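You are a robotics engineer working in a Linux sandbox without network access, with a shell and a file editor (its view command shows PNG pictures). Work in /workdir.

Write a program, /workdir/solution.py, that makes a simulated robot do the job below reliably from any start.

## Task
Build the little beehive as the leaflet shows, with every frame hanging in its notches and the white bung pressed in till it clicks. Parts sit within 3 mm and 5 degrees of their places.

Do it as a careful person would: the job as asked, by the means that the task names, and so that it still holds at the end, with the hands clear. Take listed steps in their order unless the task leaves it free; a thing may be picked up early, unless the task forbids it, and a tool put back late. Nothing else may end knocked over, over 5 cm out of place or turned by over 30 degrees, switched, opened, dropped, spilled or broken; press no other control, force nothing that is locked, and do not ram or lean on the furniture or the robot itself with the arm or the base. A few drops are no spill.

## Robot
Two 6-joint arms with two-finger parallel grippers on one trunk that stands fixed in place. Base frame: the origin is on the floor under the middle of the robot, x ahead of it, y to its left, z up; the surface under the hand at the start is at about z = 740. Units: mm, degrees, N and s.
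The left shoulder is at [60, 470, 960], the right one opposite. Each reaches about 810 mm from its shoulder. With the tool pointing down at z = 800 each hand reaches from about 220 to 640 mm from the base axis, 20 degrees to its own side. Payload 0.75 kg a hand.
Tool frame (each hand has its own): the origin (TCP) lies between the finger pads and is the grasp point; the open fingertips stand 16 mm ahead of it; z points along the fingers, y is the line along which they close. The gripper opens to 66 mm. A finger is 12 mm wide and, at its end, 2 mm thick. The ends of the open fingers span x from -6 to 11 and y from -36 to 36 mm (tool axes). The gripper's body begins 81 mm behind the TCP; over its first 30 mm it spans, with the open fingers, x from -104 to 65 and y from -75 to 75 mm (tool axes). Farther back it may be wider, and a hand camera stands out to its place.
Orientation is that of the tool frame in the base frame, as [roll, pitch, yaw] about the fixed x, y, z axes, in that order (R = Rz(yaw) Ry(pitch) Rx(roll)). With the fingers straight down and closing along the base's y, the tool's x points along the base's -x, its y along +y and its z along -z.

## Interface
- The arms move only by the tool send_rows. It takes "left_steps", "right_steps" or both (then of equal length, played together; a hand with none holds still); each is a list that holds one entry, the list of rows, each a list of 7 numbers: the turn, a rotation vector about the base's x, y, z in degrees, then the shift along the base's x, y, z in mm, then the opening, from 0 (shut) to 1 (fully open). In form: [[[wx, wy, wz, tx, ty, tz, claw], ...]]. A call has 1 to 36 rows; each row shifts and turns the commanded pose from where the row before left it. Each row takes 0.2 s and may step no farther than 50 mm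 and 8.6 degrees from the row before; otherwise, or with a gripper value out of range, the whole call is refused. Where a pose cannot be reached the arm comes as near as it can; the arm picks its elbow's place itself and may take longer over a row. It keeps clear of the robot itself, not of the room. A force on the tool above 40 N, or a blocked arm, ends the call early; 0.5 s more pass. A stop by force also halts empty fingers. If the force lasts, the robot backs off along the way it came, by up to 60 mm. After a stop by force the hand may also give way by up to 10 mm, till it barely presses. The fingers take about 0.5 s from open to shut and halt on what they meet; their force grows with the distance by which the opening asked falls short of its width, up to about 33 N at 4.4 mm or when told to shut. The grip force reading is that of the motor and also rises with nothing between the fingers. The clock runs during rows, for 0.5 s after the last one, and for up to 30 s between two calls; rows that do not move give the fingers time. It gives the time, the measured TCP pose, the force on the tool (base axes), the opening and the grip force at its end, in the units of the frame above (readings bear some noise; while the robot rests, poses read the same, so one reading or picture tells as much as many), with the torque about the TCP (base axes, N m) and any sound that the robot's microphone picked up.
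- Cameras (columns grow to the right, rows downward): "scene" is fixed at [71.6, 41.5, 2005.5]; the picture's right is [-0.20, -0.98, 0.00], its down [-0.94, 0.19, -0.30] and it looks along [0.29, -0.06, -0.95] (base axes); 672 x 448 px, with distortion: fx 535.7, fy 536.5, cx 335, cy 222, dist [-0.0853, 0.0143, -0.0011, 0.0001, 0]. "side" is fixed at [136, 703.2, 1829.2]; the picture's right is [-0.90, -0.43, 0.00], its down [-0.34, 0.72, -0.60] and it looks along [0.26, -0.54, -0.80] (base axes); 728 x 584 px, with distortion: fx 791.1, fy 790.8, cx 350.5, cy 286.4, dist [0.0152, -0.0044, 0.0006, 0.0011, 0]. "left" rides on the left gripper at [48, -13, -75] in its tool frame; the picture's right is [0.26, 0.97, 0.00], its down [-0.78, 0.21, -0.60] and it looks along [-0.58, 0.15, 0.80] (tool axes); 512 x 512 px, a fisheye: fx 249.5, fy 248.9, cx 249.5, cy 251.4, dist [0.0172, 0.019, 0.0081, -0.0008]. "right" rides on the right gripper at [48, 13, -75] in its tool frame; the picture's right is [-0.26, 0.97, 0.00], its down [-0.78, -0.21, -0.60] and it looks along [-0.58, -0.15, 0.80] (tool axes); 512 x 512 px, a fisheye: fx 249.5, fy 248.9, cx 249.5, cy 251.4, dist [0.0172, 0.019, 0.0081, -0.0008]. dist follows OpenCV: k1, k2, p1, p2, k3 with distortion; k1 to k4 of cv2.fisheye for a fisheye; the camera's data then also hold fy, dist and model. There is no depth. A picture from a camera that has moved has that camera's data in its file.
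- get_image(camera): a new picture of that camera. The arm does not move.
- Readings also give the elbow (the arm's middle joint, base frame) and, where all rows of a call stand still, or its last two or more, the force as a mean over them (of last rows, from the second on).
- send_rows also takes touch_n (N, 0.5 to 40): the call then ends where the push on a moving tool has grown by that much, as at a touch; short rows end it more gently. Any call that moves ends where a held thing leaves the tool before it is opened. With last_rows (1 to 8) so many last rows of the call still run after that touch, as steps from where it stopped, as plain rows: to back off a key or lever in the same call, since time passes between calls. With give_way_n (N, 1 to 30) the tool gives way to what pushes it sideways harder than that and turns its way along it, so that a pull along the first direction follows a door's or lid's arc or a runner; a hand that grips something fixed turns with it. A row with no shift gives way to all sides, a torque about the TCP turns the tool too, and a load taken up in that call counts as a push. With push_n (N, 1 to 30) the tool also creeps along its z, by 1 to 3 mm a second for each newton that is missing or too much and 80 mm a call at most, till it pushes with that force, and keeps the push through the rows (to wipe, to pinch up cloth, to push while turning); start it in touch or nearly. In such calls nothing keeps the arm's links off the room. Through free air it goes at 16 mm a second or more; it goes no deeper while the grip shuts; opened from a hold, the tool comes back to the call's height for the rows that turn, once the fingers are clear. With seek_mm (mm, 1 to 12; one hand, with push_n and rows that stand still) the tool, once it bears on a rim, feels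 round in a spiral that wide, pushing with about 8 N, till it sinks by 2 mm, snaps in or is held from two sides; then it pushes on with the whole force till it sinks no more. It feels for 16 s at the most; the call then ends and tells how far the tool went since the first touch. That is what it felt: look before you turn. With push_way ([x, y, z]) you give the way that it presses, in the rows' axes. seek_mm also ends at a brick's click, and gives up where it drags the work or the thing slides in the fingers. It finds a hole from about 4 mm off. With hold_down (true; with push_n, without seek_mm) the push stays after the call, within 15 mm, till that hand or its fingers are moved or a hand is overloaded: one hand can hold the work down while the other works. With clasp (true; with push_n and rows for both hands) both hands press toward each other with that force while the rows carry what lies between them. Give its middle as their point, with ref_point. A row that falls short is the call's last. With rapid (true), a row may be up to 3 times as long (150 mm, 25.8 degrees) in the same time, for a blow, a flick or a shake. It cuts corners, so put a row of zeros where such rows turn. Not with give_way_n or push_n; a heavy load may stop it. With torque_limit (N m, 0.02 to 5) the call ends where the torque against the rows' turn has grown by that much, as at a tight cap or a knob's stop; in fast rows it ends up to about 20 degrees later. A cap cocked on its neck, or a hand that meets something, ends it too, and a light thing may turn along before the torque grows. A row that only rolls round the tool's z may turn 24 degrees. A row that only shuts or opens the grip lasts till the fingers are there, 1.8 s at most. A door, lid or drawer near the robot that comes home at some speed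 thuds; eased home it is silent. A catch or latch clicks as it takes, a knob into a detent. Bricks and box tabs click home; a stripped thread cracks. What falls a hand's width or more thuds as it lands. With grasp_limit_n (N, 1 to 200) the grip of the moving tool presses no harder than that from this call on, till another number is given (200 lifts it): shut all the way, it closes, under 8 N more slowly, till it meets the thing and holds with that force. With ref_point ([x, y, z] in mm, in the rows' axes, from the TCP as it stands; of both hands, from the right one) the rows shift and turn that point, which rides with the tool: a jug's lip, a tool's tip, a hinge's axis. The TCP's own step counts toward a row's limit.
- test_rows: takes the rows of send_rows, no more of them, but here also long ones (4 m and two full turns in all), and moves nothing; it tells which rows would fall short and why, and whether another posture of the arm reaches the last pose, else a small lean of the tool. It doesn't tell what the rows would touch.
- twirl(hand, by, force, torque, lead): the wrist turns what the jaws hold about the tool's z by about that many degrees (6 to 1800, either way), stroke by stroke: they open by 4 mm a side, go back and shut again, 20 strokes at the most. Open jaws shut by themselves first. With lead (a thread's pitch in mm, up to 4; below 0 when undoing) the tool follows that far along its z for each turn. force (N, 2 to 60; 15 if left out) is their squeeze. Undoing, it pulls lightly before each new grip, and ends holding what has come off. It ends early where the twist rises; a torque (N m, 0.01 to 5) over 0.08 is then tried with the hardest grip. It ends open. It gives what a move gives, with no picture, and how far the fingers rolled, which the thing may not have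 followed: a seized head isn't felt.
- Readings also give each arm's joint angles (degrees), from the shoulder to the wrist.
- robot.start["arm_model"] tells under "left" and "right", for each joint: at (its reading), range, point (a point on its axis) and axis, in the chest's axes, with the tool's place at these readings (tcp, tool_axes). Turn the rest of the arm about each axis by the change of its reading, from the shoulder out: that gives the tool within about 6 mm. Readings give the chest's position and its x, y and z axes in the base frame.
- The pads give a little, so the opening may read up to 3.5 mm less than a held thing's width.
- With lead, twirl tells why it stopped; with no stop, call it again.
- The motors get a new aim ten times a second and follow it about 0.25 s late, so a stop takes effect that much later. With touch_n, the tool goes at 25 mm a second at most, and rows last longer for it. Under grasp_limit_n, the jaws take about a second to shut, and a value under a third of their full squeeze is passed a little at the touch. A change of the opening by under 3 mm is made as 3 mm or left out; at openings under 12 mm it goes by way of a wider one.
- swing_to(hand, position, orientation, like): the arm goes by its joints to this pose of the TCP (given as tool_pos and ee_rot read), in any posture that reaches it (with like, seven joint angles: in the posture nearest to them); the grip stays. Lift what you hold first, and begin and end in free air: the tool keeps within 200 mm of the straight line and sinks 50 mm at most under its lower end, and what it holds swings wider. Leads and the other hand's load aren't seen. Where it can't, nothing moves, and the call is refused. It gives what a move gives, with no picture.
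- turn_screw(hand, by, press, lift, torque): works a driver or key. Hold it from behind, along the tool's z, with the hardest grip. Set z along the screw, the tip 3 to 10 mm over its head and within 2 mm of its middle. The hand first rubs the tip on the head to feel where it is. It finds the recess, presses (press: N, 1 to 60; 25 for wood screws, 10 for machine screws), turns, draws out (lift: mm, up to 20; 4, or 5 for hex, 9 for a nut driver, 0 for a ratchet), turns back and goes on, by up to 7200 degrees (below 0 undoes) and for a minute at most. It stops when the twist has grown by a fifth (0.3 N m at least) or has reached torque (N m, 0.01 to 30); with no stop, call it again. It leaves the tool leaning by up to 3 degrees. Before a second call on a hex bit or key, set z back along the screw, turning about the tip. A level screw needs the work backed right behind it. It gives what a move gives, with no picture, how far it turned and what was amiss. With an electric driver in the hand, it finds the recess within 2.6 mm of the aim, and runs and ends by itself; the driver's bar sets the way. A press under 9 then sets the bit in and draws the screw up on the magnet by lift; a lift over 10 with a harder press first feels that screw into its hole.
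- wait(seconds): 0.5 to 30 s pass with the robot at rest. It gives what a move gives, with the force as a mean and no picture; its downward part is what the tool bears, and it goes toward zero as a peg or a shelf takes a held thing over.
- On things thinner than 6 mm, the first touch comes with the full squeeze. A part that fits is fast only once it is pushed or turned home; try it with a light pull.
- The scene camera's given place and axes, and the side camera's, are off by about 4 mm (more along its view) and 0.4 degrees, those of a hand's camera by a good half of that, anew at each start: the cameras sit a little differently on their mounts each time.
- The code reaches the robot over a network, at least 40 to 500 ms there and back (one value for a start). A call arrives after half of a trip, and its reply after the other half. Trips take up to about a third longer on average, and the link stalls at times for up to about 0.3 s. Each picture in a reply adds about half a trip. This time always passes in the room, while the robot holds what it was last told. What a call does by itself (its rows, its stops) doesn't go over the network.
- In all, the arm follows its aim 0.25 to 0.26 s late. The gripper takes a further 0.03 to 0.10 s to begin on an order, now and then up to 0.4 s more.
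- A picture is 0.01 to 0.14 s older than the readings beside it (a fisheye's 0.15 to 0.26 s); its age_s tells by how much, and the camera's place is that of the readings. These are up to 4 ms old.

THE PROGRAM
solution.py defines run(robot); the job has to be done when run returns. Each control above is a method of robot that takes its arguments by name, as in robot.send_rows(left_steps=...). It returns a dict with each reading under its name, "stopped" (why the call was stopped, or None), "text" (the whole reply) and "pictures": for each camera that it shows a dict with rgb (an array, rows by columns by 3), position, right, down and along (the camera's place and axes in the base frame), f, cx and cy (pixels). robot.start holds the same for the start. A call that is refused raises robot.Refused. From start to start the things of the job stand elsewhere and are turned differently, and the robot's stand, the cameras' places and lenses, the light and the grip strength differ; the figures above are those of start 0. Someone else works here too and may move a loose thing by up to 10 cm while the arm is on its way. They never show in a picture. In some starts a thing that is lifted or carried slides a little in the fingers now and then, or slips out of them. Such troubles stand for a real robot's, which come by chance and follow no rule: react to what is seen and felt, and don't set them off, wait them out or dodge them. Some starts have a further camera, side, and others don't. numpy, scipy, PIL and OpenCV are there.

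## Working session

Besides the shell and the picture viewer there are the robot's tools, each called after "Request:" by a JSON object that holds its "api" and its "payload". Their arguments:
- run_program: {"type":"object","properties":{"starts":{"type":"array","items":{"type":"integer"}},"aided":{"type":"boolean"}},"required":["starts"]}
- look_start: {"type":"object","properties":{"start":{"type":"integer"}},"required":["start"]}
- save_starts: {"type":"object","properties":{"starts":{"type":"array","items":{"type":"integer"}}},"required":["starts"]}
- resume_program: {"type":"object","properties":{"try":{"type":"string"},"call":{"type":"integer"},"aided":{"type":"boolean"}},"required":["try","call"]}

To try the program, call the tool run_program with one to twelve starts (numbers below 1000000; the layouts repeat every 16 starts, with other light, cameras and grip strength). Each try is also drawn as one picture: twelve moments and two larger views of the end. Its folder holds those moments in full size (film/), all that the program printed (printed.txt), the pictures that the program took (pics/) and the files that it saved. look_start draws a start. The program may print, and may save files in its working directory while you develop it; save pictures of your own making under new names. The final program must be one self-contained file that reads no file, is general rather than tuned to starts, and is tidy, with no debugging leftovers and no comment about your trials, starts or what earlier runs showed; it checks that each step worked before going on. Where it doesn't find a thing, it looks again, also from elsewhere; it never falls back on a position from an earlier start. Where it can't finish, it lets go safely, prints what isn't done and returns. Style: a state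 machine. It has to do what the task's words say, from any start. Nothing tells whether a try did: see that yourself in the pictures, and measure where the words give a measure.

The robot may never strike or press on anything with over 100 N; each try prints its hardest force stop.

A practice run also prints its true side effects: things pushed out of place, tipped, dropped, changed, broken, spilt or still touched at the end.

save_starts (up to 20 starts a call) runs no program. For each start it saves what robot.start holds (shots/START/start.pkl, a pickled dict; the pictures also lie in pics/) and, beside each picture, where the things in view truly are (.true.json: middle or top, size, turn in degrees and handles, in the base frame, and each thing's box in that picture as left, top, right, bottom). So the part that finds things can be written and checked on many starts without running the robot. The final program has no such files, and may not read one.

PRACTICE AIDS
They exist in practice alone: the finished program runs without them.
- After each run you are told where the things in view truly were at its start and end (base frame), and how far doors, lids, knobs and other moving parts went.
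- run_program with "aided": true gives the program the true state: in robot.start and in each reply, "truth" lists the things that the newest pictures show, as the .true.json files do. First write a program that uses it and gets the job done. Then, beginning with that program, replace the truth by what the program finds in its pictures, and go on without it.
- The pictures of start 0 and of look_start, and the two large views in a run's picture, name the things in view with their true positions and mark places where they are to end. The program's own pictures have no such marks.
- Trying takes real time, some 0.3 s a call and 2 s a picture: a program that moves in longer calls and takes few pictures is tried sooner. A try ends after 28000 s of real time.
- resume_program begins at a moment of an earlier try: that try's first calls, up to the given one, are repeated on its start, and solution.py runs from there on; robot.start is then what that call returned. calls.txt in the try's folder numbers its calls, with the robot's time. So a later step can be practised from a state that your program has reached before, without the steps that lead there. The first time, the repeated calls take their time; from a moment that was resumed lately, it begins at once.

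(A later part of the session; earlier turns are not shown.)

```bash
cd /workdir; cat src/k_job.py
```

```text
# ---------------------------------------------------------------------------------------------------- the job

class Job(Hands):
    """The state machine. Each state is a method that returns the next one."""
    PATIENCE = 12

    def __init__(self, robot):
        super().__init__(robot)
        self.fitted, self.failures, self.setbacks = {}, collections.Counter(), 0
        self.resume, self.carries, self.presses = self.survey, 0, 0
        self.routes = self.part = self.way = self.seat = self.base = self.home = self.eyes = None

    def run(self):
        state = self.survey
        while state:
            dev_state(self, state)  # DEV
            try:
                state = state()
            except (Setback, self.robot.Refused) as trouble:
                print('Setback:', trouble)
                dev_trouble(self, trouble)  # DEV
                self.setbacks += self.PATIENCE // 2 if isinstance(trouble, Lost) else 1
                state = self.recover if self.setbacks < 2 * self.PATIENCE else None
        missing = [seat.kind for seat in LEAFLET if seat not in self.fitted]
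        print('Not fitted: ' + ', '.join(missing) if missing else 'The hive is built.')

    # ------------------------------------------------------------------------------------------------ deciding

    def survey(self):
        """Finds everything from above."""
        for arm in self.arms:
            if not arm.camera.checked:
                picture = Picture(self.robot.start['pictures'][arm.side], arm.camera)
                arm.camera.checked = Sighting(picture, [arm.tool]).match_fingers(self.rng)
            arm.swing(arm.parked)
        for name in self.fixed_cameras:
            picture = self.picture(name)
            if name == 'scene':
                self.table = table_outline(picture)
            self.find(picture, [root for root in self.roots() if not root.found])
        return self.calibrate

    def calibrate(self):
        """Learns from near views how far the arms are from their readings, and confirms each thing."""
        unsure = [root for root in self.roots() if root.kind != 'leaflet']
        for arm in self.arms:
            marks, views = [root for root in self.roots() if root.found and root.kind not in ('leaflet', 'bung')], 0
            marks.sort(key=lambda root: (root is not self.hive) * apart(root.pose, arm.shoulder.pose)[0])
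            for mark in marks:
                if views < 2:
                    self.inspect(arm, mark)
                    views += arm.calibrated
                    unsure = [root for root in unsure if not views or root.shown < 60 or self.agreement(root) < 0.65]
            if not arm.calibrated:
                raise Lost(f"the {arm.side} hand's camera doesn't recognise the kit")
            self.review()
        for root in sorted(unsure, key=lambda root: (not root.found, root.pose[1, 3])):
            if root.shown < 60 or self.agreement(root) < 0.65:
                self.locate(root)
        return self.choose

    def review(self):
        """Finds again whatever is no longer where it was."""
        if self.doubtful:
            self.park_both()
        picture = self.picture('scene')
        for root in self.roots():
            root.loosen(0.5 * ON_TABLE)
        self.match(picture)
        dev_match(self, picture)  # DEV
        gone = [root for root in self.roots()
                if root in self.doubtful or root.shown and self.agreement(root) < 0.3 and root.kind != 'leaflet']
        if gone:
            self.doubtful += [root for root in self.find(picture, gone, SHIFTED) if root not in self.doubtful]
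        while self.doubtful and all(arm.calibrated for arm in self.arms):
            self.locate(self.doubtful[-1])
            self.doubtful.pop()

    def steps_ahead(self):
        """The open seats in the leaflet's order, each with the handiest part that is left for it."""
        steps, taken = [], []
        for seat in LEAFLET[len(self.fitted):]:
            parts = [body for body in self.bodies
                     if body.kind == seat.kind and body not in (*self.fitted.values(), *taken)]
            taken.append(min(parts, key=lambda part: (part.root is not self.hive, part.local[1, 3], -part.local[0, 3])
                             if part.kind == 'side wall' else (part.root is not self.hive, -part.local[0, 3])))
            steps.append(Step(self.arms, seat, taken[-1], self.obstacles(self.hive, *taken), self.failures))
        return steps

    def table_map(self, *without):
        return TableMap(placed(self.besides(*without)), self.table)

    def choose(self):
        """Plans where the hive must stand for each part, and picks what to do first."""
        self.resume = self.choose
        if len(self.fitted) == len(LEAFLET) or self.setbacks >= self.PATIENCE:
            return self.finish
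        self.review()
        steps, stand = self.steps_ahead(), stand_of(self.hive.pose)
        self.part = steps[0].part
        if steps[0].too_far:
            return self.draw_near
        total, self.routes = HiveRoutes(self.table_map(self.hive), stand).plan(steps)
        small = [root for root in self.roots() if root.kind in ('feeder', 'bung')]
        if small and total > 6:
            cheaper, routes = HiveRoutes(self.table_map(self.hive, *small), stand).plan(steps)
            if cheaper + 5 < total:
                self.routes = routes
                for self.part in small:
                    room = TableMap(placed([self.part]), WHOLE_AREA).room(routes[0], HiveRoutes.HALF)
                    if len(routes[0]) > 1 and room.min() < 6:
                        return self.set_aside
        dev_plan(self, total, steps)  # DEV
        if len(self.routes[0]) > 1:
            return self.slide_hive
        self.part, self.seat, self.base = steps[0].part, steps[0].seat, self.hive
        self.way = steps[0].best(self.hive.pose)[1]
        if self.way is None:
            raise Lost(f'no hand can bring the {self.part.kind} to its place')
        return self.take

    # ------------------------------------------------------------------------------------------------ making room

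    def slide_hive(self):
        self.setbacks += 0.5
        route = self.routes[0]
        route[1:-1] = (route[:-2] + 2 * route[1:-1] + route[2:]) / 4
        self.slide(self.hive, grips_of('floor'), np.array([hive_at(stand) for stand in route]))
        return self.choose

    def draw_near(self):
        """Hooks a part that is too far away to be lifted, and draws it toward the arm."""
        part = self.part
        if part.parent:
            raise Lost(f'no hand reaches the {part.kind}')
        self.setbacks += 0.5
        toward = unit((self.nearest_arm(part.pose[:3, 3]).shoulder.pose - part.pose)[:2, 3])
        path = np.array([at(*distance * toward) @ part.pose for distance in range(0, 111, 10)])
        stands = np.c_[path[:, :2, 3], np.full(len(path), yaw_of(part.pose))]
        room = self.table_map(part).room(stands, part.shape.bounds[1, :2])
        self.slide(part, hooks_of(part.kind), path[:max(np.r_[room < min(room[0], 8), True].argmax(), 3)])
        return self.choose

    def set_aside(self):
        """Picks a handy spot, off all the hive's routes, for a small part that is in their way."""
        part, obstacles = self.part, self.obstacles(self.part)
        swept = [(self.hive.shape, hive_at(stand)) for stand in np.vstack(self.routes)]
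        spots = np.array(list(itertools.product(range(230, 760, 15), range(-600, 500, 15), range(0, 360, 30))), float)
        room = TableMap(placed(self.besides(part)) + swept, self.table).room(spots, part.shape.bounds[1, :2])
        roomiest = np.argsort(self.rng.random(len(room)) * 5 - np.minimum(room, 45))[:1500]
        places, room = np.array([at(x, y, TABLE_Z, yaw) for x, y, yaw in spots[roomiest]]), room[roomiest]
        options = []
        for arm in self.arms:
            efforts = {grip: effort(arm.posture(places @ grip.tool)) for grip in grips_of(part.kind)}
            unhandy = 2 * np.minimum(list(efforts.values()), 2).mean(0) + (30 / np.clip(room, 1, 60)) ** 2
            for grip, (cost, _) in picks_of(arm, part, obstacles).items():
                costs = grip.cost + cost + self.failures[arm, grip] + efforts[grip] + unhandy
                options += [Way(arm, grip, 0, places[i], 0, costs[i]) for i in np.argsort(costs)[:30] if costs[i] < 30]
        for self.way in sorted(options, key=lambda way: way.cost):
            if self.way.grip.room(self.way.place, obstacles, 16) > 5:
                self.seat, self.base = Seat(part.kind, self.way.place, [0], [in_air(20, 3)]), None
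                return self.take
        raise Lost(f'there is no room to set the {part.kind} aside')

    # ------------------------------------------------------------------------------------------------ fitting a part

    def take(self):
        arm, grip, part = self.way.arm, self.way.grip, self.part
        self.failures[arm, grip] += 1
        self.reach_for(arm, part, grip, self.way.lean)
        self.shut_on(arm, part, grip)
        if part.parent is not self.hive:
            self.home = part.parent, flat(part.local, part.local[2, 3])
        part.root.loosen(ON_TABLE)
        skew = inverse(arm.tool.pose @ PAD) @ part.pose @ turned(x=self.way.lean) @ grip.tool @ PAD
        squared = pose(skew[:3, 3] * (1, 0, 1), turn_of(skew) * (0, 1, 0))
        part.put(arm.tool, PAD @ squared @ inverse(grip.tool @ PAD), (0.05,) * 6)
        part.loosen((0, 0.3, 0, 0.5, 0, 0.5), grip.tool @ PAD)
        arm.load, arm.clicks, self.resume, self.carries, self.presses = part, 0, self.carry, 0, 0
        self.watch([arm], part, 2)
        arm.guide(part.local, part.pose @ at(z=22))
        return self.carry

    def holds(self):
        return self.way.arm.width > max(self.way.grip.width - 5, 0.5)

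    def is_push_fit(self):
        return self.part.kind == 'bung' and self.base is self.hive

    def base_pose(self):
        """The pose of what the seat belongs to, shifted by the play of the parts that guide into it."""
        guides = [(part.local @ inverse(seat.poses[0]), seat)
                  for seat, part in self.fitted.items() if seat.kind == self.seat.guide]
        if not guides:
            return self.base.pose if self.base else np.eye(4)
        spots = np.array([self.seat.poses[0][:3, 3] + (0, seat.poses[0][1, 3], 0) for _, seat in guides])
        shifts = np.array([apply(T, spot) for (T, _), spot in zip(guides, spots)]) - spots
        yaw = -np.degrees(shifts[:, 0] @ spots[:, 1] / (spots[:, 1] @ spots[:, 1] + 1e-9))
        return self.base.pose @ at(*(spots + shifts).mean(0)[:2], 0, yaw) @ at(*-spots.mean(0)[:2])

    def stations(self):
        """The way down for the part as it now lies in the hand, as far as the gripper has room."""
        arm, part, seat = self.way.arm, self.part, self.seat
        grip, base = Grip(inverse(part.local), self.way.grip.width), self.base_pose()
        slides = np.linspace(self.way.slide, max(seat.most_slide, self.way.slide), 5)
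        roomy = (z for z in slides if grip.room(base @ at(z=z) @ self.way.place, self.obstacles(part), 4) > 0)
        slide = 4.5 if self.is_push_fit() else next(roomy, slides[-1])
        return min((seat.stations(self.way.place, slide, side) for side in (1, -1)),
                   key=lambda stations: max(strain(arm.posture(base @ T @ grip.tool)) for _, T in stations))

    def carry(self):
        """Brings the part over its place, and the other hand's camera beside it."""
        arm, part = self.way.arm, self.part
        if not self.holds():
            raise Setback(f'the {part.kind} has slipped out')
        self.carries += 1
        if self.carries > 2 and self.base is self.hive:
            return self.put_back
        self.watch([arm], part, 2)
        tools = [self.base_pose() @ T @ inverse(part.local) for _, T in self.stations()]
        self.travel(arm, arm.within_reach(at(z=10) @ tools[0]))
        height, nearest = WATCHING.get(part.kind, (POST_TOP, 150)) if self.base is self.hive else (50, 180)
        spot = np.r_[(self.base_pose() @ self.way.place)[:2, 3], TABLE_Z + height]
        side = -self.hive.pose[:2, 0] if part.kind == 'gate' else (self.carries > 1) * self.rng.normal(size=2)
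        self.eyes = self.post_watcher(arm, spot, tools, side, nearest)
        arm.tool.loosen(2 * arm.WOBBLE)
        self.hive.loosen(ON_TABLE)
        saved = self.belief.save()
        self.watch(self.eyes, part, 3, thorough=self.carries > 1)
        if self.base and self.base.shown > 50 and not self.sees(self.base):
            self.belief.restore(saved)
            for name in (self.eyes[0].side, *self.fixed_cameras):
                if self.find(self.picture(name), [self.base], SHIFTED):
                    break
            raise Setback(f'the {self.base.kind} is not where it was')
        return self.insert

    def insert(self):
        """Lowers the part from station to station; where it snags, it is lifted and lowered anew."""
        arm, part = self.way.arm, self.part
        grip, lowest = Grip(inverse(part.local), self.way.grip.width), self.base_pose() @ self.stations()[-1][1]
        if self.base is self.hive and grip.room(lowest, self.obstacles(part), 0) < -4:
            raise Setback(f'the {part.kind} has slid too far in the fingers')
        for attempt in range(4):
            nudge = at(*self.rng.uniform(-0.7, 0.7, 2) * min(self.carries, 2) * (attempt + self.carries > 2))
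            if all(self.steer(self.eyes, lambda: self.base_pose() @ nudge @ T, station)
                   for station, T in self.stations()):
                if self.is_push_fit():
                    arm.push(part.local, self.base_pose() @ self.way.place)
                return self.release
        raise Setback(f'the {part.kind} does not go in')

    def put_back(self):
        """Heads for where the part came from, or for a like place that is free, so that it can be taken anew.
        Where the hand reaches none, the part is tried again as it is held."""
        arm, part, (base, home) = self.way.arm, self.part, self.home
        slots = [T for kind, T in STANDS[base.kind] if kind == part.kind
                 and all(apart(other.local, T)[0] > 20 for other in self.group(base))] if base else []
        for lean, slot in itertools.product((0, -6, 6) if base is self.body('rack') else (0,), [home, *slots]):
            place = slot @ turned(x=lean)
            if strain(arm.posture((base.pose @ place if base else place) @ inverse(part.local))) < 1.1:
                depth = base.shape.bounds[1, 2] - apply(slot, part.shape.bounds[0])[2] if base else 0
                self.seat = Seat(part.kind, place, [0], [in_air(depth + 16, 2), in_air(depth + 5, 0.8)])
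                self.base, self.way, self.carries = base, self.way._replace(place=place, slide=1), 0
                return self.carry
        self.carries = 1
        return self.carry

    def release(self):
        self.way.arm.load, self.resume = None, self.check
        self.part.hand_to(self.base)
        place = inverse(self.base.pose) @ self.base_pose() @ self.way.place if self.base else self.way.place
        try:
            self.let_go(self.way.arm)
        finally:
            self.part.put(self.base, place, play_of(self.part) if self.base else 2 * ON_TABLE)
        return self.check

    def press(self):
        """Presses the bung home and flat with the shut fingertips."""
        arm, bung = self.way.arm, self.part
        self.presses += 1
        self.post(arm, arm.within_reach(at(z=HOVER) @ self.hive.pose @ self.way.place @ self.way.grip.tool))
        self.look([arm])
        top = pose(apply(bung.pose, (0, 0, bung.shape.bounds[1, 2])))
        tips = inverse(arm.tool.pose) @ pose(apply(arm.tool.pose, FINGERTIP + (4, 0, 0)))
        arm.open_to(0)
        arm.guide(tips, at(z=12) @ top)
        arm.guide(tips, at(z=3) @ top)
        arm.push(tips, at(z=-2) @ top, least=23)
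        arm.relax()
        arm.rise(45)
        bung.loosen((1, 1, 3, 2, 2, 0))
        return self.check

    def doubt_about(self, part):
        """Where else a part may be that has left the hand: caught too high in the hive, or farther along its stand."""
        if part.parent is None:
            return Doubt(part, 6 * ON_TABLE)
        if part.parent is self.hive:
            return Doubt(part, 2.5 * play_of(part), [at(z=z) for z in (8, 18, 28, 38)])
        others = placed([body for body in self.besides(part) if body.parent is part.parent])
        shifts = [at(x) for x in sorted(range(-72, 73, 12), key=abs)]
        free = [T for T in shifts if clearance(apply(part.pose @ T, skin(part.kind)), others) > -1]
        return Doubt(part, 4 * IN_STAND, free, enough=SURE_MATCH)

    def check(self):
        """Looks whether the part sits in its place now that the hand has left it."""
        part = self.part
        self.hive.loosen(ON_TABLE)
        self.way.arm.open_to(FULL_OPENING)
        best = 0
        if self.base in (self.hive, None):
            self.look(self.eyes, Doubt(self.hive, 4 * ON_TABLE), self.doubt_about(part))
            best = part.match
        for eye in self.arms:
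            if best < GOOD_MATCH:
                self.inspect(eye, part, -part.pose[:2, 1] if part.kind == 'gate' else (0, 0), [self.doubt_about(part)])
                best = max(best, part.match)
        if best < (POOR_MATCH + GOOD_MATCH) / 2:
            return self.seek
        distance, angle = apart(part.local, self.way.place)
        dev_check(self, part)  # DEV
        if self.is_push_fit() and distance < 8 and self.presses < (1 if self.way.arm.clicks else 3):
            return self.press
        self.resume = self.choose
        if self.base is self.hive:
            clicked_in = self.is_push_fit() and self.way.arm.clicks
            if distance > (5 if clicked_in else 2.6) or angle > (7 if clicked_in else 4):
                raise Setback(f'the {part.kind} sits {distance:.1f} mm and {angle:.1f} degrees off')
            self.fitted[self.seat], self.setbacks = part, 0
            self.failures.clear()
        return self.choose

    # ------------------------------------------------------------------------------------------------ setbacks and end

    def recover(self):
        """Gets the hands into free air, and goes on from there."""
        for arm in self.arms:
            if arm.load:
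                arm.open_to(0)
                if not self.holds():
                    arm.load.hand_to(None)
                    arm.load, self.resume = None, self.follow_fall
            if arm.load:
                arm.rise(max(TABLE_Z + 160 - apply(arm.load.pose, arm.load.shape.corners)[:, 2].min(), 5))
            elif not self.is_parked(arm):
                self.let_go(arm)
            if not arm.command_known:
                arm.swing(arm.joints.reading)
            arm.joints.loosen(ARM_DRIFT / 2)
        return self.resume if self.setbacks < self.PATIENCE else self.finish

    def follow_fall(self):
        """A part that left the hand right over its seat is looked for there, and any other first in its stand."""
        base, place = self.home
        if self.base and norm((self.base.pose @ self.way.place - self.part.pose)[:2, 3]) < 20:
            base, place = self.base, self.way.place
        if not base:
            return self.seek
        self.part.put(base, place, play_of(self.part))
        self.base, self.way = base, self.way._replace(place=place)
        self.eyes, self.resume = [self.way.arm], self.check
        return self.check

    def seek(self):
        """Searches the table for a part that has got away."""
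        self.resume = self.seek
        self.part.put(None, flat(self.part.pose, TABLE_Z), 5 * ON_TABLE)
        self.locate(self.part)
        return self.choose

    def finish(self):
        """Sets down whatever is still held, and takes the hands clear."""
        for arm in self.arms:
            if arm.load:
                hand, obstacles = apply(arm.tool.pose, hand_skin(round(arm.width))), self.obstacles(arm.tool)
                points = np.vstack([apply(arm.load.pose, skin(arm.load.kind)), hand])
                arm.rise(next(z for z in itertools.count(0, -2) if clearance(points + (0, 0, z), obstacles) < 2))
                arm.load.hand_to(None)
                self.let_go(arm)
        self.park_both()
        return None


def run(robot):
    Job(robot).run()
```

```bash
cd /workdir; cat src/i_bench.py src/j_hands.py
```

```text
# ---------------------------------------------------------------------------------------------------- the workbench

# Things that stand on the table, the plainest to see first, with the parts that they hold at the outset.
STANDS = {
    'leaflet': [], 'roof': [],
    'rack': [('side wall', at(0, 0, 8)), ('side wall', at(0, 52, 8)), ('end wall', at(68, -52, 8)),
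             ('entrance wall', at(-68, -52, 8))],
    'cradle': [('frame', at(x, 0, 110.3)) for x in (44, 0, -44, -88)] + [('excluder', at(88, 0, 110.3))],
    'crown board': [], 'feeder': [], 'floor': [], 'block': [('gate', at(-27.5, 0, 4))], 'bung': [],
}
ON_TABLE = np.array([1, 1, 0.03, 0.02, 0.02, 0.7])
IN_STAND = np.array([0.7, 0.7, 0.3, 1.0, 0.5, 0.4])
ABOVE_ALL = POST_TOP + 14      # a hand at this height clears things even where it doesn't know of them
ARM_DRIFT = np.array([0.3, 0.3, 0.4, 0.7, 0.7, 0.7])

# A frame may have moved by about this spread, round and along these axes, from where it was or from some guesses;
# they are tried till the pictures agree well enough.
Doubt = collections.namedtuple('Doubt', 'frame spread guesses axes enough', defaults=((), np.eye(4), GOOD_MATCH))

# How far from where it was, and how much turned, a thing is searched for, and what a find must be worth.
Search = collections.namedtuple('Search', 'distance turn least')
ANYWHERE, ROUND_ABOUT, SHIFTED = Search(np.inf, 180, 1.8), Search(150, 180, 1.8), Search(140, 60, 2.6)


def rest_pose(body):
    return at(z=TABLE_Z + 2) @ turned(y=-60) if body.kind == 'leaflet' else at(z=TABLE_Z, yaw=yaw_of(body.pose))


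class Bench:
    """The robot, what it believes about the table, and its ways of looking and of getting about."""

    def __init__(self, robot):
        self.robot, self.belief, self.rng = robot, Belief(), np.random.default_rng(0)
        trunk = Frame(self.belief, None, np.eye(4), (11, 7, 1, 0.01, 0.01, 0.3))
        self.arms = [Arm(robot, trunk, side) for side in SHOULDER]
        self.fixed_cameras = [name for name in ('scene', 'side') if name in robot.start['pictures']]
        self.cameras = {arm.side: arm.camera for arm in self.arms}
        for name in self.fixed_cameras:
            given = Picture.given_pose(robot.start['pictures'][name])
            self.cameras[name] = Camera(self.belief, None, given, (4, 4, 7, 0.35, 0.35, 0.35))
        self.bodies = []
        for kind, parts in STANDS.items():
            stand = Body(self.belief, kind)
            self.bodies += [stand] + [Body(self.belief, part, stand, T, IN_STAND) for part, T in parts]
        self.hive = self.body('floor')
        self.table = table_outline(Picture(robot.start['pictures']['scene'], self.cameras['scene']))
        self.doubtful, self.hole_votes = [], 0

    def body(self, kind):
        return next(body for body in self.bodies if body.kind == kind)

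    def other(self, arm):
        return self.arms[arm is self.arms[0]]

    def nearest_arm(self, spot):
        return min(self.arms, key=lambda arm: norm(arm.shoulder.pose[:3, 3] - spot))

    def roots(self):
        return [body for body in self.bodies if body.parent is None]

    def group(self, root):
        return [body for body in self.bodies if body.rides_on(root)]

    def besides(self, *roots):
        return [body for body in self.bodies if body.found and not any(map(body.rides_on, roots))]

    def obstacles(self, *roots):
        return placed(self.besides(*roots)) + [(shape_of(kind), np.eye(4)) for kind in ('table', 'trunk')]

    # ------------------------------------------------------------------------------------------------ looking

    def picture(self, name):
        shot = self.robot.get_image(camera=name)['pictures'][name]
        for arm in self.arms:
            if arm.side == name:
                arm.read(Picture.given_pose(shot) @ inverse(CAMERA_MOUNT[name]))
        dev_snap(self, 'm')  # DEV
        return self.mask_hands(Picture(shot, self.cameras[name]))

    def mask_hands(self, picture):
        for arm in self.arms:
            if arm.camera is picture.camera:
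                picture.reveal_beside(apply(inverse(arm.camera.pose), self.other(arm).spine()), 90)
                for side, cuts in itertools.product((-1, 1), zip(FINGER_CUTS[1:], FINGER_CUTS[2:])):
                    corners = [(x, side * (arm.width / 2 + y), z)
                               for z, *spans in cuts for x in spans[:2] for y in spans[2:]]
                    picture.hide(apply(inverse(arm.camera.local), corners))
        return picture

    def match(self, *pictures):
        """Matches pictures one after the other; each body keeps its tally over all of them."""
        bodies, tallies = self.besides(), []
        standing = self.besides(self.body('leaflet'), *(arm.tool for arm in self.arms))
        for picture in pictures:
            Sighting(picture, bodies).match_bodies(self.rng)
            self.orient_crown(picture)
            picture.camera.shown, picture.camera.match = shown(standing), agreement(standing)
            tallies.append([(body.shown, body.match) for body in bodies])
        for body, (counts, matches) in zip(bodies, np.transpose(tallies, (1, 2, 0))):
            body.shown, body.match = counts.sum(), counts @ matches / max(counts.sum(), 1)

    def orient_crown(self, picture):
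        """The crown board's ends look alike but for the hole, so each picture votes on where that is."""
        crown, eye = self.body('crown board'), inverse(picture.camera.pose)
        if crown.parent or crown.match < GOOD_MATCH:
            return
        patch = np.array(list(itertools.product(np.arange(-14, 15, 2) + HOLE_X, range(-14, 15, 2), [5.8])))
        points = apply(eye @ crown.pose, np.vstack([patch, patch * (-1, 1, 1)]))
        depths = cast(unit(points), placed(self.besides(crown), eye))[0]
        if picture.shows(points).all() and (depths > norm(points, axis=1)).all():
            pixels = np.float32(picture.project(points).reshape(2, -1, 2))
            logs = cv2.remap(picture.logs, pixels, None, cv2.INTER_LINEAR)
            with_hole, without = norm(tones(logs).std(1) * (1, 3, 3), axis=1)
            self.hole_votes += np.log(with_hole / without) * picture.focal[0] / norm(points[0])
            if self.hole_votes < 0:
                crown.put(None, crown.local @ turned(z=180), 4 * ON_TABLE)
            self.hole_votes = 0.8 * abs(self.hole_votes)

    def look(self, eyes, *doubts):
        """Matches new pictures of some hands' cameras. Where they don't agree, the doubts are tried one by one."""
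        pictures = [self.picture(arm.side) for arm in eyes]
        for arm, picture in zip(eyes, pictures):
            if not arm.camera.checked and arm.width > FULL_OPENING - 0.5:
                arm.camera.checked = Sighting(picture, [arm.tool]).match_fingers(self.rng)
        before = self.belief.save()
        self.match(*pictures)
        tests = [(doubt, self.group(doubt.frame)) for doubt in doubts]
        drifts = [(Doubt(arm.joints, ARM_DRIFT, [np.eye(4)] * 3), [arm.camera])
                  for arm in eyes if arm.camera.match < GOOD_MATCH]
        for doubt, judged in sorted(drifts + tests, key=lambda test: test[0].frame.parent is not None):
            before = self.rematch(pictures, before, doubt, judged)
        for arm in eyes:
            arm.calibrated |= arm.camera.match > GOOD_MATCH and arm.camera.shown > 150
            if not arm.calibrated:
                self.belief.restore(before)
        dev_match(self, *pictures)  # DEV
        return pictures[-1]

    def rematch(self, pictures, before, doubt, judged):
        """Matches pictures anew from each guess till the judged things agree. Gives the belief that led to the best."""
        best = agreement(judged), before, self.belief.save()
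        for number, guess in enumerate([np.eye(4), *doubt.guesses]):
            if best[0] > doubt.enough + 0.15 * (number == 0) or shown(judged) < 20:
                break
            self.belief.restore(before)
            doubt.frame.local = doubt.frame.local @ doubt.axes @ guess @ inverse(doubt.axes)
            doubt.frame.loosen(doubt.spread, doubt.axes)
            start = self.belief.save()
            self.match(*(pictures if number % 2 else pictures[::-1]))
            luck = (1 + 2 * bool(number)) / max(shown(judged), 1)
            if agreement(judged) - luck > max(best[0] + 0.06, GOOD_MATCH - 0.05):
                best = agreement(judged), start, self.belief.save()
            self.belief.restore(best[2])
        return best[1]

    def agreement(self, root):
        return agreement(self.group(root))

    def sees(self, root):
        return any(agreement(bodies) > GOOD_MATCH + 2 / max(shown(bodies), 1) for bodies in ([root], self.group(root)))

    def find(self, picture, roots, search=ANYWHERE):
        """Searches a picture for things that stand on the table, and gives those that it found."""
        finder, found = Finder(picture, self.table, self.rng), []
        finder.leave_out(self.besides(*roots))
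        for root in roots:
            rest, group, saved, trials = rest_pose(root), self.group(root), self.belief.save(), []
            turn = 30 if root.kind == 'leaflet' else search.turn        # a leaflet faces its reader
            results = finder.find(placed(group, rest @ inverse(root.pose)), root.pose[:2, 3], search.distance, turn)
            results = dev_find(root, results)  # DEV
            for score, shift in results:
                root.put(None, shift @ rest, 4 * ON_TABLE)
                root.loosen(np.r_[np.ptp(root.shape.bounds, axis=0)[:2] / 25, 0, 0, 0, 0])
                Sighting(picture, group).match_bodies(self.rng)
                trials.append((score + 3 * self.agreement(root), root.local))
                self.belief.restore(saved)
            worth, place = max(trials, key=lambda trial: trial[0], default=(0, None))
            if worth > search.least:
                root.put(None, place, 4 * ON_TABLE)
                finder.leave_out(group)
                found.append(root)
                for body in group:
                    body.found = True
        self.match(picture)
        dev_match(self, picture)  # DEV
        return found

    def locate(self, root):
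        """Looks for a thing from ever more places, till a hand's camera has confirmed it."""
        def confirmed(side=(0, 0)):
            picture = self.inspect(self.nearest_arm(root.pose[:3, 3]), root, side)
            return self.sees(root) or self.find(picture, [root], ROUND_ABOUT) and self.sees(root)

        if root.found and confirmed():
            return
        for name in self.fixed_cameras:
            self.park_both()
            if self.find(self.picture(name), [root]) and (confirmed(unit(self.rng.normal(size=2))) or confirmed()):
                return
        for y, x in itertools.product((0, 250, -250, -500), (380, 600)):
            arm = self.nearest_arm((x, y, TABLE_Z))
            self.post(arm, self.view_of(arm, np.array([x, y, TABLE_Z + 100]), root))
            if self.find(self.look([arm]), [root]) and confirmed():
                return
        raise Lost(f'the {root.kind} is nowhere to be seen')

    def confirm(self, arm, body, least=GOOD_MATCH - 0.05):
        """Makes sure, from where the hand is, that a thing is still in its place."""
        saved, before, root = self.belief.save(), body.pose, body.root
        doubts = [Doubt(root, 5 * ON_TABLE)]
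        root.loosen(2 * ON_TABLE)
        if body is not root:
            body.loosen(0.5 * IN_STAND)
            doubts.append(Doubt(body, 4 * IN_STAND, [turned(x=-7.5), turned(x=7.5), at(-12), at(12)]))
        self.look([arm], *doubts)
        if max(self.agreement(root), body.match) < least or root.shown > 50 and root.match < least - 0.1:
            self.belief.restore(saved)
            self.doubtful.append(root)
            raise Setback(f'the {body.kind} is not where it was')
        distance, angle = apart(before, body.pose)
        if distance > 12 or angle > 6 and body.kind != 'bung':
            raise Setback(f'the {body.kind} has moved')

    def view_of(self, arm, spot, root, keep_from=(), side=(0, 0), nearest=150, lowest=ABOVE_ALL):
        """A tool pose from which the arm's camera sees a spot on a thing, if it can from a side (a level direction)."""
        toward = spot[:2] - arm.shoulder.pose[:2, 3]
        bearing = np.degrees(np.arctan2(toward[1], toward[0]))
        views = []
        for swing, tilt, distance in itertools.product(range(-75, 76, 15), (15, 30, 42, 54), range(nearest, 450, 30)):
            T = at(yaw=bearing + swing) @ turned(y=180 - tilt)
            T[:3, 3] = spot - apply(T, CAMERA_MOUNT[arm.side][:3, 3] + distance * unit(np.array([-0.2, 0, 1])))
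            askew = unit(T[:2, 2]) @ side
            views.append((distance / 100 + abs(tilt - 45) / 40 + askew + 0.5 * effort(arm.posture(T)), T))
        hands = [(shape_of('hand'), T) for T in (self.other(arm).tool.pose, *keep_from)]
        things, screens = self.obstacles(arm.tool), placed(self.besides(root, *(each.tool for each in self.arms)))
        sights, best = spot + np.array(list(itertools.product((-30, 0, 30), (-30, 0, 30), [0]))), (np.inf, None)
        for cost, T in sorted(views, key=lambda view: view[0]):
            if cost >= best[0]:
                break
            points, eye = apply(T, hand_skin(FULL_OPENING)), apply(T, CAMERA_MOUNT[arm.side][:3, 3])
            if points[:, 2].min() < TABLE_Z + lowest:
                continue
            depth = cast(unit(sights - eye), [(shape, pose(-eye) @ S) for shape, S in screens])[0]
            cost += 4 * np.mean(depth < norm(sights - eye, axis=1))
            if cost < best[0] and clearance(points, things, 40) >= 40 and clearance(points, hands, 55) >= 55:
                best = cost, T
        if best[1] is None:
            raise Setback(f'the {arm.side} hand finds no place to look from')
        return best[1]

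    # ------------------------------------------------------------------------------------------------ getting about

    def route(self, arm, goal, margin=22):
        """Postures that lift the hand and its load, cross over everything and come down on the goal; else None."""
        start, points = arm.tool.pose, hand_skin(round(max(arm.opening, arm.width)))
        if arm.load:
            points = np.vstack([points, apply(arm.load.local, skin(arm.load.kind, 20))])
        other = self.other(arm).tool
        things = placed(self.besides(arm.tool, other))
        hand = [(shape_of('hand'), other.pose)] + placed(self.group(other))
        berth = clearance(apply(start, points), hand, margin + 18) - 5
        inward = unit((arm.shoulder.pose - start)[:2, 3])
        for retreat, height in itertools.product((0, 90), (ABOVE_ALL, 165, 205, 250, 135, 30)):
            A, B = (arm.within_reach(at(z=max(0, TABLE_Z + height - apply(T, points)[:, 2].min())) @ T)
                    for T in (start, goal))
            back = at(*retreat * inward) @ A
            for crossing in arm.crossings(back, B):
                up, down = arm.line(A, spacing=35), arm.line(goal, start=B, spacing=30)
                path = np.vstack([up, arm.line(back, start=A, spacing=35)[:-1], crossing[1:], down])
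                path[:, 4] = np.minimum(path[:, 4], max(122, arm.joints.reading[4], path[-1, 4]))     # the load may tip
                if strain(path).max() < max(1.15, strain(path[0]) + 0.1) and abs(np.diff(path, axis=0)).max() < 25:
                    swept = np.array([apply(arm.pose_at(q), points) for q in path])
                    if (all(clearance(moment, things, margin) >= margin for moment in swept[len(up) - 1:-len(down)])
                            and all(clearance(moment, hand, berth) >= berth for moment in swept)):
                        return path
        return None

    def travel(self, arm, goal):
        other, path = self.other(arm), self.route(arm, goal)
        if path is None and not other.load and not self.is_parked(other):
            self.park(other)
        for margin in (22, 10):
            path = self.route(arm, goal, margin) if path is None else path
        if path is None:
            raise Setback(f'the {arm.side} hand finds no free way')
        arm.follow(path)

    def is_parked(self, arm):
        return abs(arm.joints.reading - arm.parked).max() < 6

    def park(self, arm):
        if not self.is_parked(arm):
            for margin in (22, 10):
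                path = self.route(arm, arm.pose_at(arm.parked), margin)
                if path is not None:
                    return arm.follow(path)
            raise Setback(f'the {arm.side} hand finds no free way out')

    def park_both(self):
        for arm in self.arms:
            self.park(arm)

    def post(self, arm, goal):
        arm.opening = FULL_OPENING
        self.travel(arm, goal)

    def inspect(self, arm, body, side=(0, 0), doubts=()):
        corners = np.vstack([apply(part.pose, part.shape.corners) for part in self.group(body)])
        self.post(arm, self.view_of(arm, (corners.min(0) + corners.max(0)) / 2, body.root, side=side))
        return self.look([arm], *doubts)


# ---------------------------------------------------------------------------------------------------- handling

IN_HAND = np.array([0.8, 0.02, 0.8, 0.04, 1.6, 0.04])     # a held thing slides along the pads and swivels on them
RATTLE = (0.4, 0.4, 0, 0, 0, 0.2)
SLID = np.array([3, 3, 0, 0, 0, 3.5])


def play_of(part):
    """How far from its seat a part may settle when it is let go; what hangs, hangs plumb."""
    hangs = part.kind in ('frame', 'excluder')
    return np.array([1, 1.8 if hangs or part.kind == 'feeder' else 1, 2, 1, 0.25 if hangs else 1, 1])


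def misfit(part, goal):
    """How far, at most, a part's corners lie beside and above where they would be at the goal."""
    rim = part.shape.corners * (1, 1, 0) * (part.kind != 'bung')
    miss = apply(part.pose, rim) - apply(goal, rim)
    return norm(miss[:, :2], axis=1).max(), miss[:, 2].max()


class Hands(Bench):
    """Taking, sliding, steering and letting go of things."""

    def widest_gap(self, grip, T, gaps, obstacles):
        return max(gaps, key=lambda gap: min(grip.room(T, obstacles, gap), 3) + gap / 20)

    def reach_for(self, arm, body, grip, lean=0):
        """Puts the open fingers round a thing."""
        def goal(height):
            return arm.within_reach(at(z=height) @ body.pose @ turned(x=lean) @ grip.tool)

        tips = inverse(grip.tool) @ pose(apply(grip.tool, FINGERTIP))
        if body is self.hive or apart(self.other(arm).tool.pose, goal(0))[0] < 330:
            self.park(self.other(arm))
        self.post(arm, goal(HOVER))
        self.confirm(arm, body)
        if not lean:
            gap = self.widest_gap(grip, body.pose, (8, 12, 18, 24), self.obstacles())
            arm.opening = min(grip.width + gap, FULL_OPENING)
        for height in (38, 0):
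            arm.guide(tips, goal(height) @ tips)
        self.confirm(arm, body, POOR_MATCH)
        if apart(arm.tool.pose @ tips, goal(0) @ tips)[0] > 1.2:
            arm.guide(tips, goal(0) @ tips)
        if apart(arm.tool.pose @ tips, goal(0) @ tips)[0] > (7 if body.root.kind == 'rack' else 4.5):
            raise Setback(f'the fingers did not get round the {body.kind}')

    def shut_on(self, arm, body, grip):
        arm.relax()
        arm.open_to(0)
        if not max(grip.width - 4.5, 0.5) < arm.width < grip.width + 3:
            self.doubtful.append(body.root)
            raise Setback(f'the fingers missed the {body.kind}')

    def let_go(self, arm):
        """Opens as far as there is room, and rises clear."""
        arm.relax()
        here = Grip(arm.tool.pose, arm.width + 1)
        arm.open_to(here.width + self.widest_gap(here, np.eye(4), (4, 7, 10, 16), self.obstacles()))
        arm.load = None
        arm.rise(45)

    def slide(self, body, grips, path):
        """Slides a thing over the table along as much of a path as one grip allows."""
        others, options = self.obstacles(body), []
        for arm, grip in itertools.product(self.arms, grips):
            costs = effort(arm.posture(path @ grip.tool))
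            count = np.r_[costs, np.inf].argmax()
            if count > 1:
                options.append((grip.cost + costs[:count].max() + self.failures[arm, grip], count, arm, grip))
        best = np.inf, 0, None, None
        for cost, count, arm, grip in sorted(options, key=lambda option: option[0]):
            if cost < best[0] and min(grip.room(body.pose, self.obstacles(), 10),
                                      grip.room(at(z=HOVER) @ body.pose, others, FULL_OPENING) - 5) > 0.8:
                count = next((i for i in range(count) if grip.room(path[i], others, 16) < 6), count)
                cost += (count < len(path)) * 3 * len(path) / max(count - 1, 1e-9)
                best = min(best, (cost, count, arm, grip), key=lambda option: option[0])
        _, count, arm, grip = best
        if count < 2:
            raise Setback(f'no hand can slide the {body.kind}')
        self.failures[arm, grip] += 1
        self.reach_for(arm, body, grip)
        if grip.shut:
            self.shut_on(arm, body, grip)
        else:
            arm.open_to(grip.width + 5)
        pivot, lag = at(*(grip.tool @ PAD)[:3, 3]), np.eye(4)
        doubt = Doubt(body, SLID, [turned(z=angle) for angle in (-7, 7, -14, 14)], pivot)
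        stretches, urge = np.array_split(path[1:count], (count + 3) // 5), np.zeros(6)
        for stretch in stretches + [path[count - 1:count]] * 2:
            postures = arm.line(*(stretch @ lag @ grip.tool), spacing=12)
            body.hand_to(arm.tool)
            try:
                arm.follow(postures, urge)
            finally:
                body.put(None, flat(body.pose, TABLE_Z), 2 * ON_TABLE)
                body.loosen(SLID, pivot)
            self.look([arm], doubt)
            skew = inverse(body.pose @ pivot) @ arm.tool.pose @ inverse(grip.tool) @ pivot
            twist, slip = yaw_of(skew), norm(skew[:2, 3])
            lag, urge = pivot @ turned(z=twist) @ inverse(pivot), 0.9 * (urge + postures[-1] - arm.joints.reading)
            distance, angle = apart(body.pose, path[count - 1])
            dev_slide(self, arm, body, grip, stretch[-1])  # DEV
            if distance < 6 and angle < 3:
                self.failures[arm, grip] -= 1
                break
            working_loose = abs(twist) > 20 or grip.shut and (slip > 10 or arm.width > grip.width + 3)
            if working_loose or norm(arm.force) > 28 or self.agreement(body) < GOOD_MATCH - 0.1:
                break
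        self.let_go(arm)
        body.loosen(SLID, pivot)
        for part in self.group(body):
            part.loosen(RATTLE)
        arm.open_to(FULL_OPENING)
        self.look([arm], doubt)
        if not self.sees(body):
            self.doubtful.append(body)

    def post_watcher(self, arm, spot, tools, side, nearest):
        """Brings the free hand to where its camera sees a spot, clear of the working hand's poses, if it can."""
        watcher = self.other(arm)
        try:
            self.post(watcher, self.view_of(watcher, spot, self.hive, tools, side, nearest, lowest=0))
            return [watcher, arm]
        except Setback:
            if not watcher.command_known:
                raise
            self.park(watcher)
            return [arm]

    def watch(self, eyes, part, slip=1, thorough=False):
        """Looks where a held part is now; if thorough, also far along its handle.
        False if the pictures should show it and don't."""
        pad, down = inverse(part.local) @ PAD, -part.parent.pose[2, :3] * (1, 0, 1)
        swivels = [turned(y=angle) for angle in (0, -13, 13, -26, 26)]
        doubt = Doubt(part, 4 * IN_HAND, [swivels[0], pose(8 * down), pose(16 * down), *swivels[1:]], pad)
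        if thorough:
            length, along = np.ptp(part.shape.bounds, axis=0)[:2].max(), np.cross(down, (0, 1, 0))
            shifts = [pose(shift * along) for shift in (-12, 12, -24, 24, -36, 36) if abs(shift) < length / 4]
            doubt = doubt._replace(guesses=doubt.guesses + [A @ B for B in swivels for A in shifts], enough=SURE_MATCH)
        part.loosen(slip * IN_HAND, pad)
        self.look(eyes, Doubt(self.hive, 4 * ON_TABLE), doubt)
        return part.match > POOR_MATCH or part.shown < 25

    def steer(self, eyes, goal, station):
        """Brings a held part to a pose (a function of the belief) by sight. False if it snags on the way."""
        arm = eyes[-1]
        part, grasp, high = arm.load, arm.load.local, 0
        for _ in range(4):
            arm.guide(part.local, goal(), station.free, insist=high > 2, within=0.6 * station.within)
            self.hive.loosen((0.3 if station.free else 0.6) * ON_TABLE)
            if not self.watch(eyes, part, 0.5 if station.free else 1):
                return False
            aside, high = misfit(part, goal())
            dev_steer(self, arm, goal())  # DEV
            if aside < station.within and high < 2 + min(station.spare, 5):
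                return True
            if high > 3 and (misfit(part, arm.tool.pose @ grasp)[1] > 2.5 or arm.force[2] > 12):
                break
        return aside < station.within + 1 and high < 3 + station.spare
```

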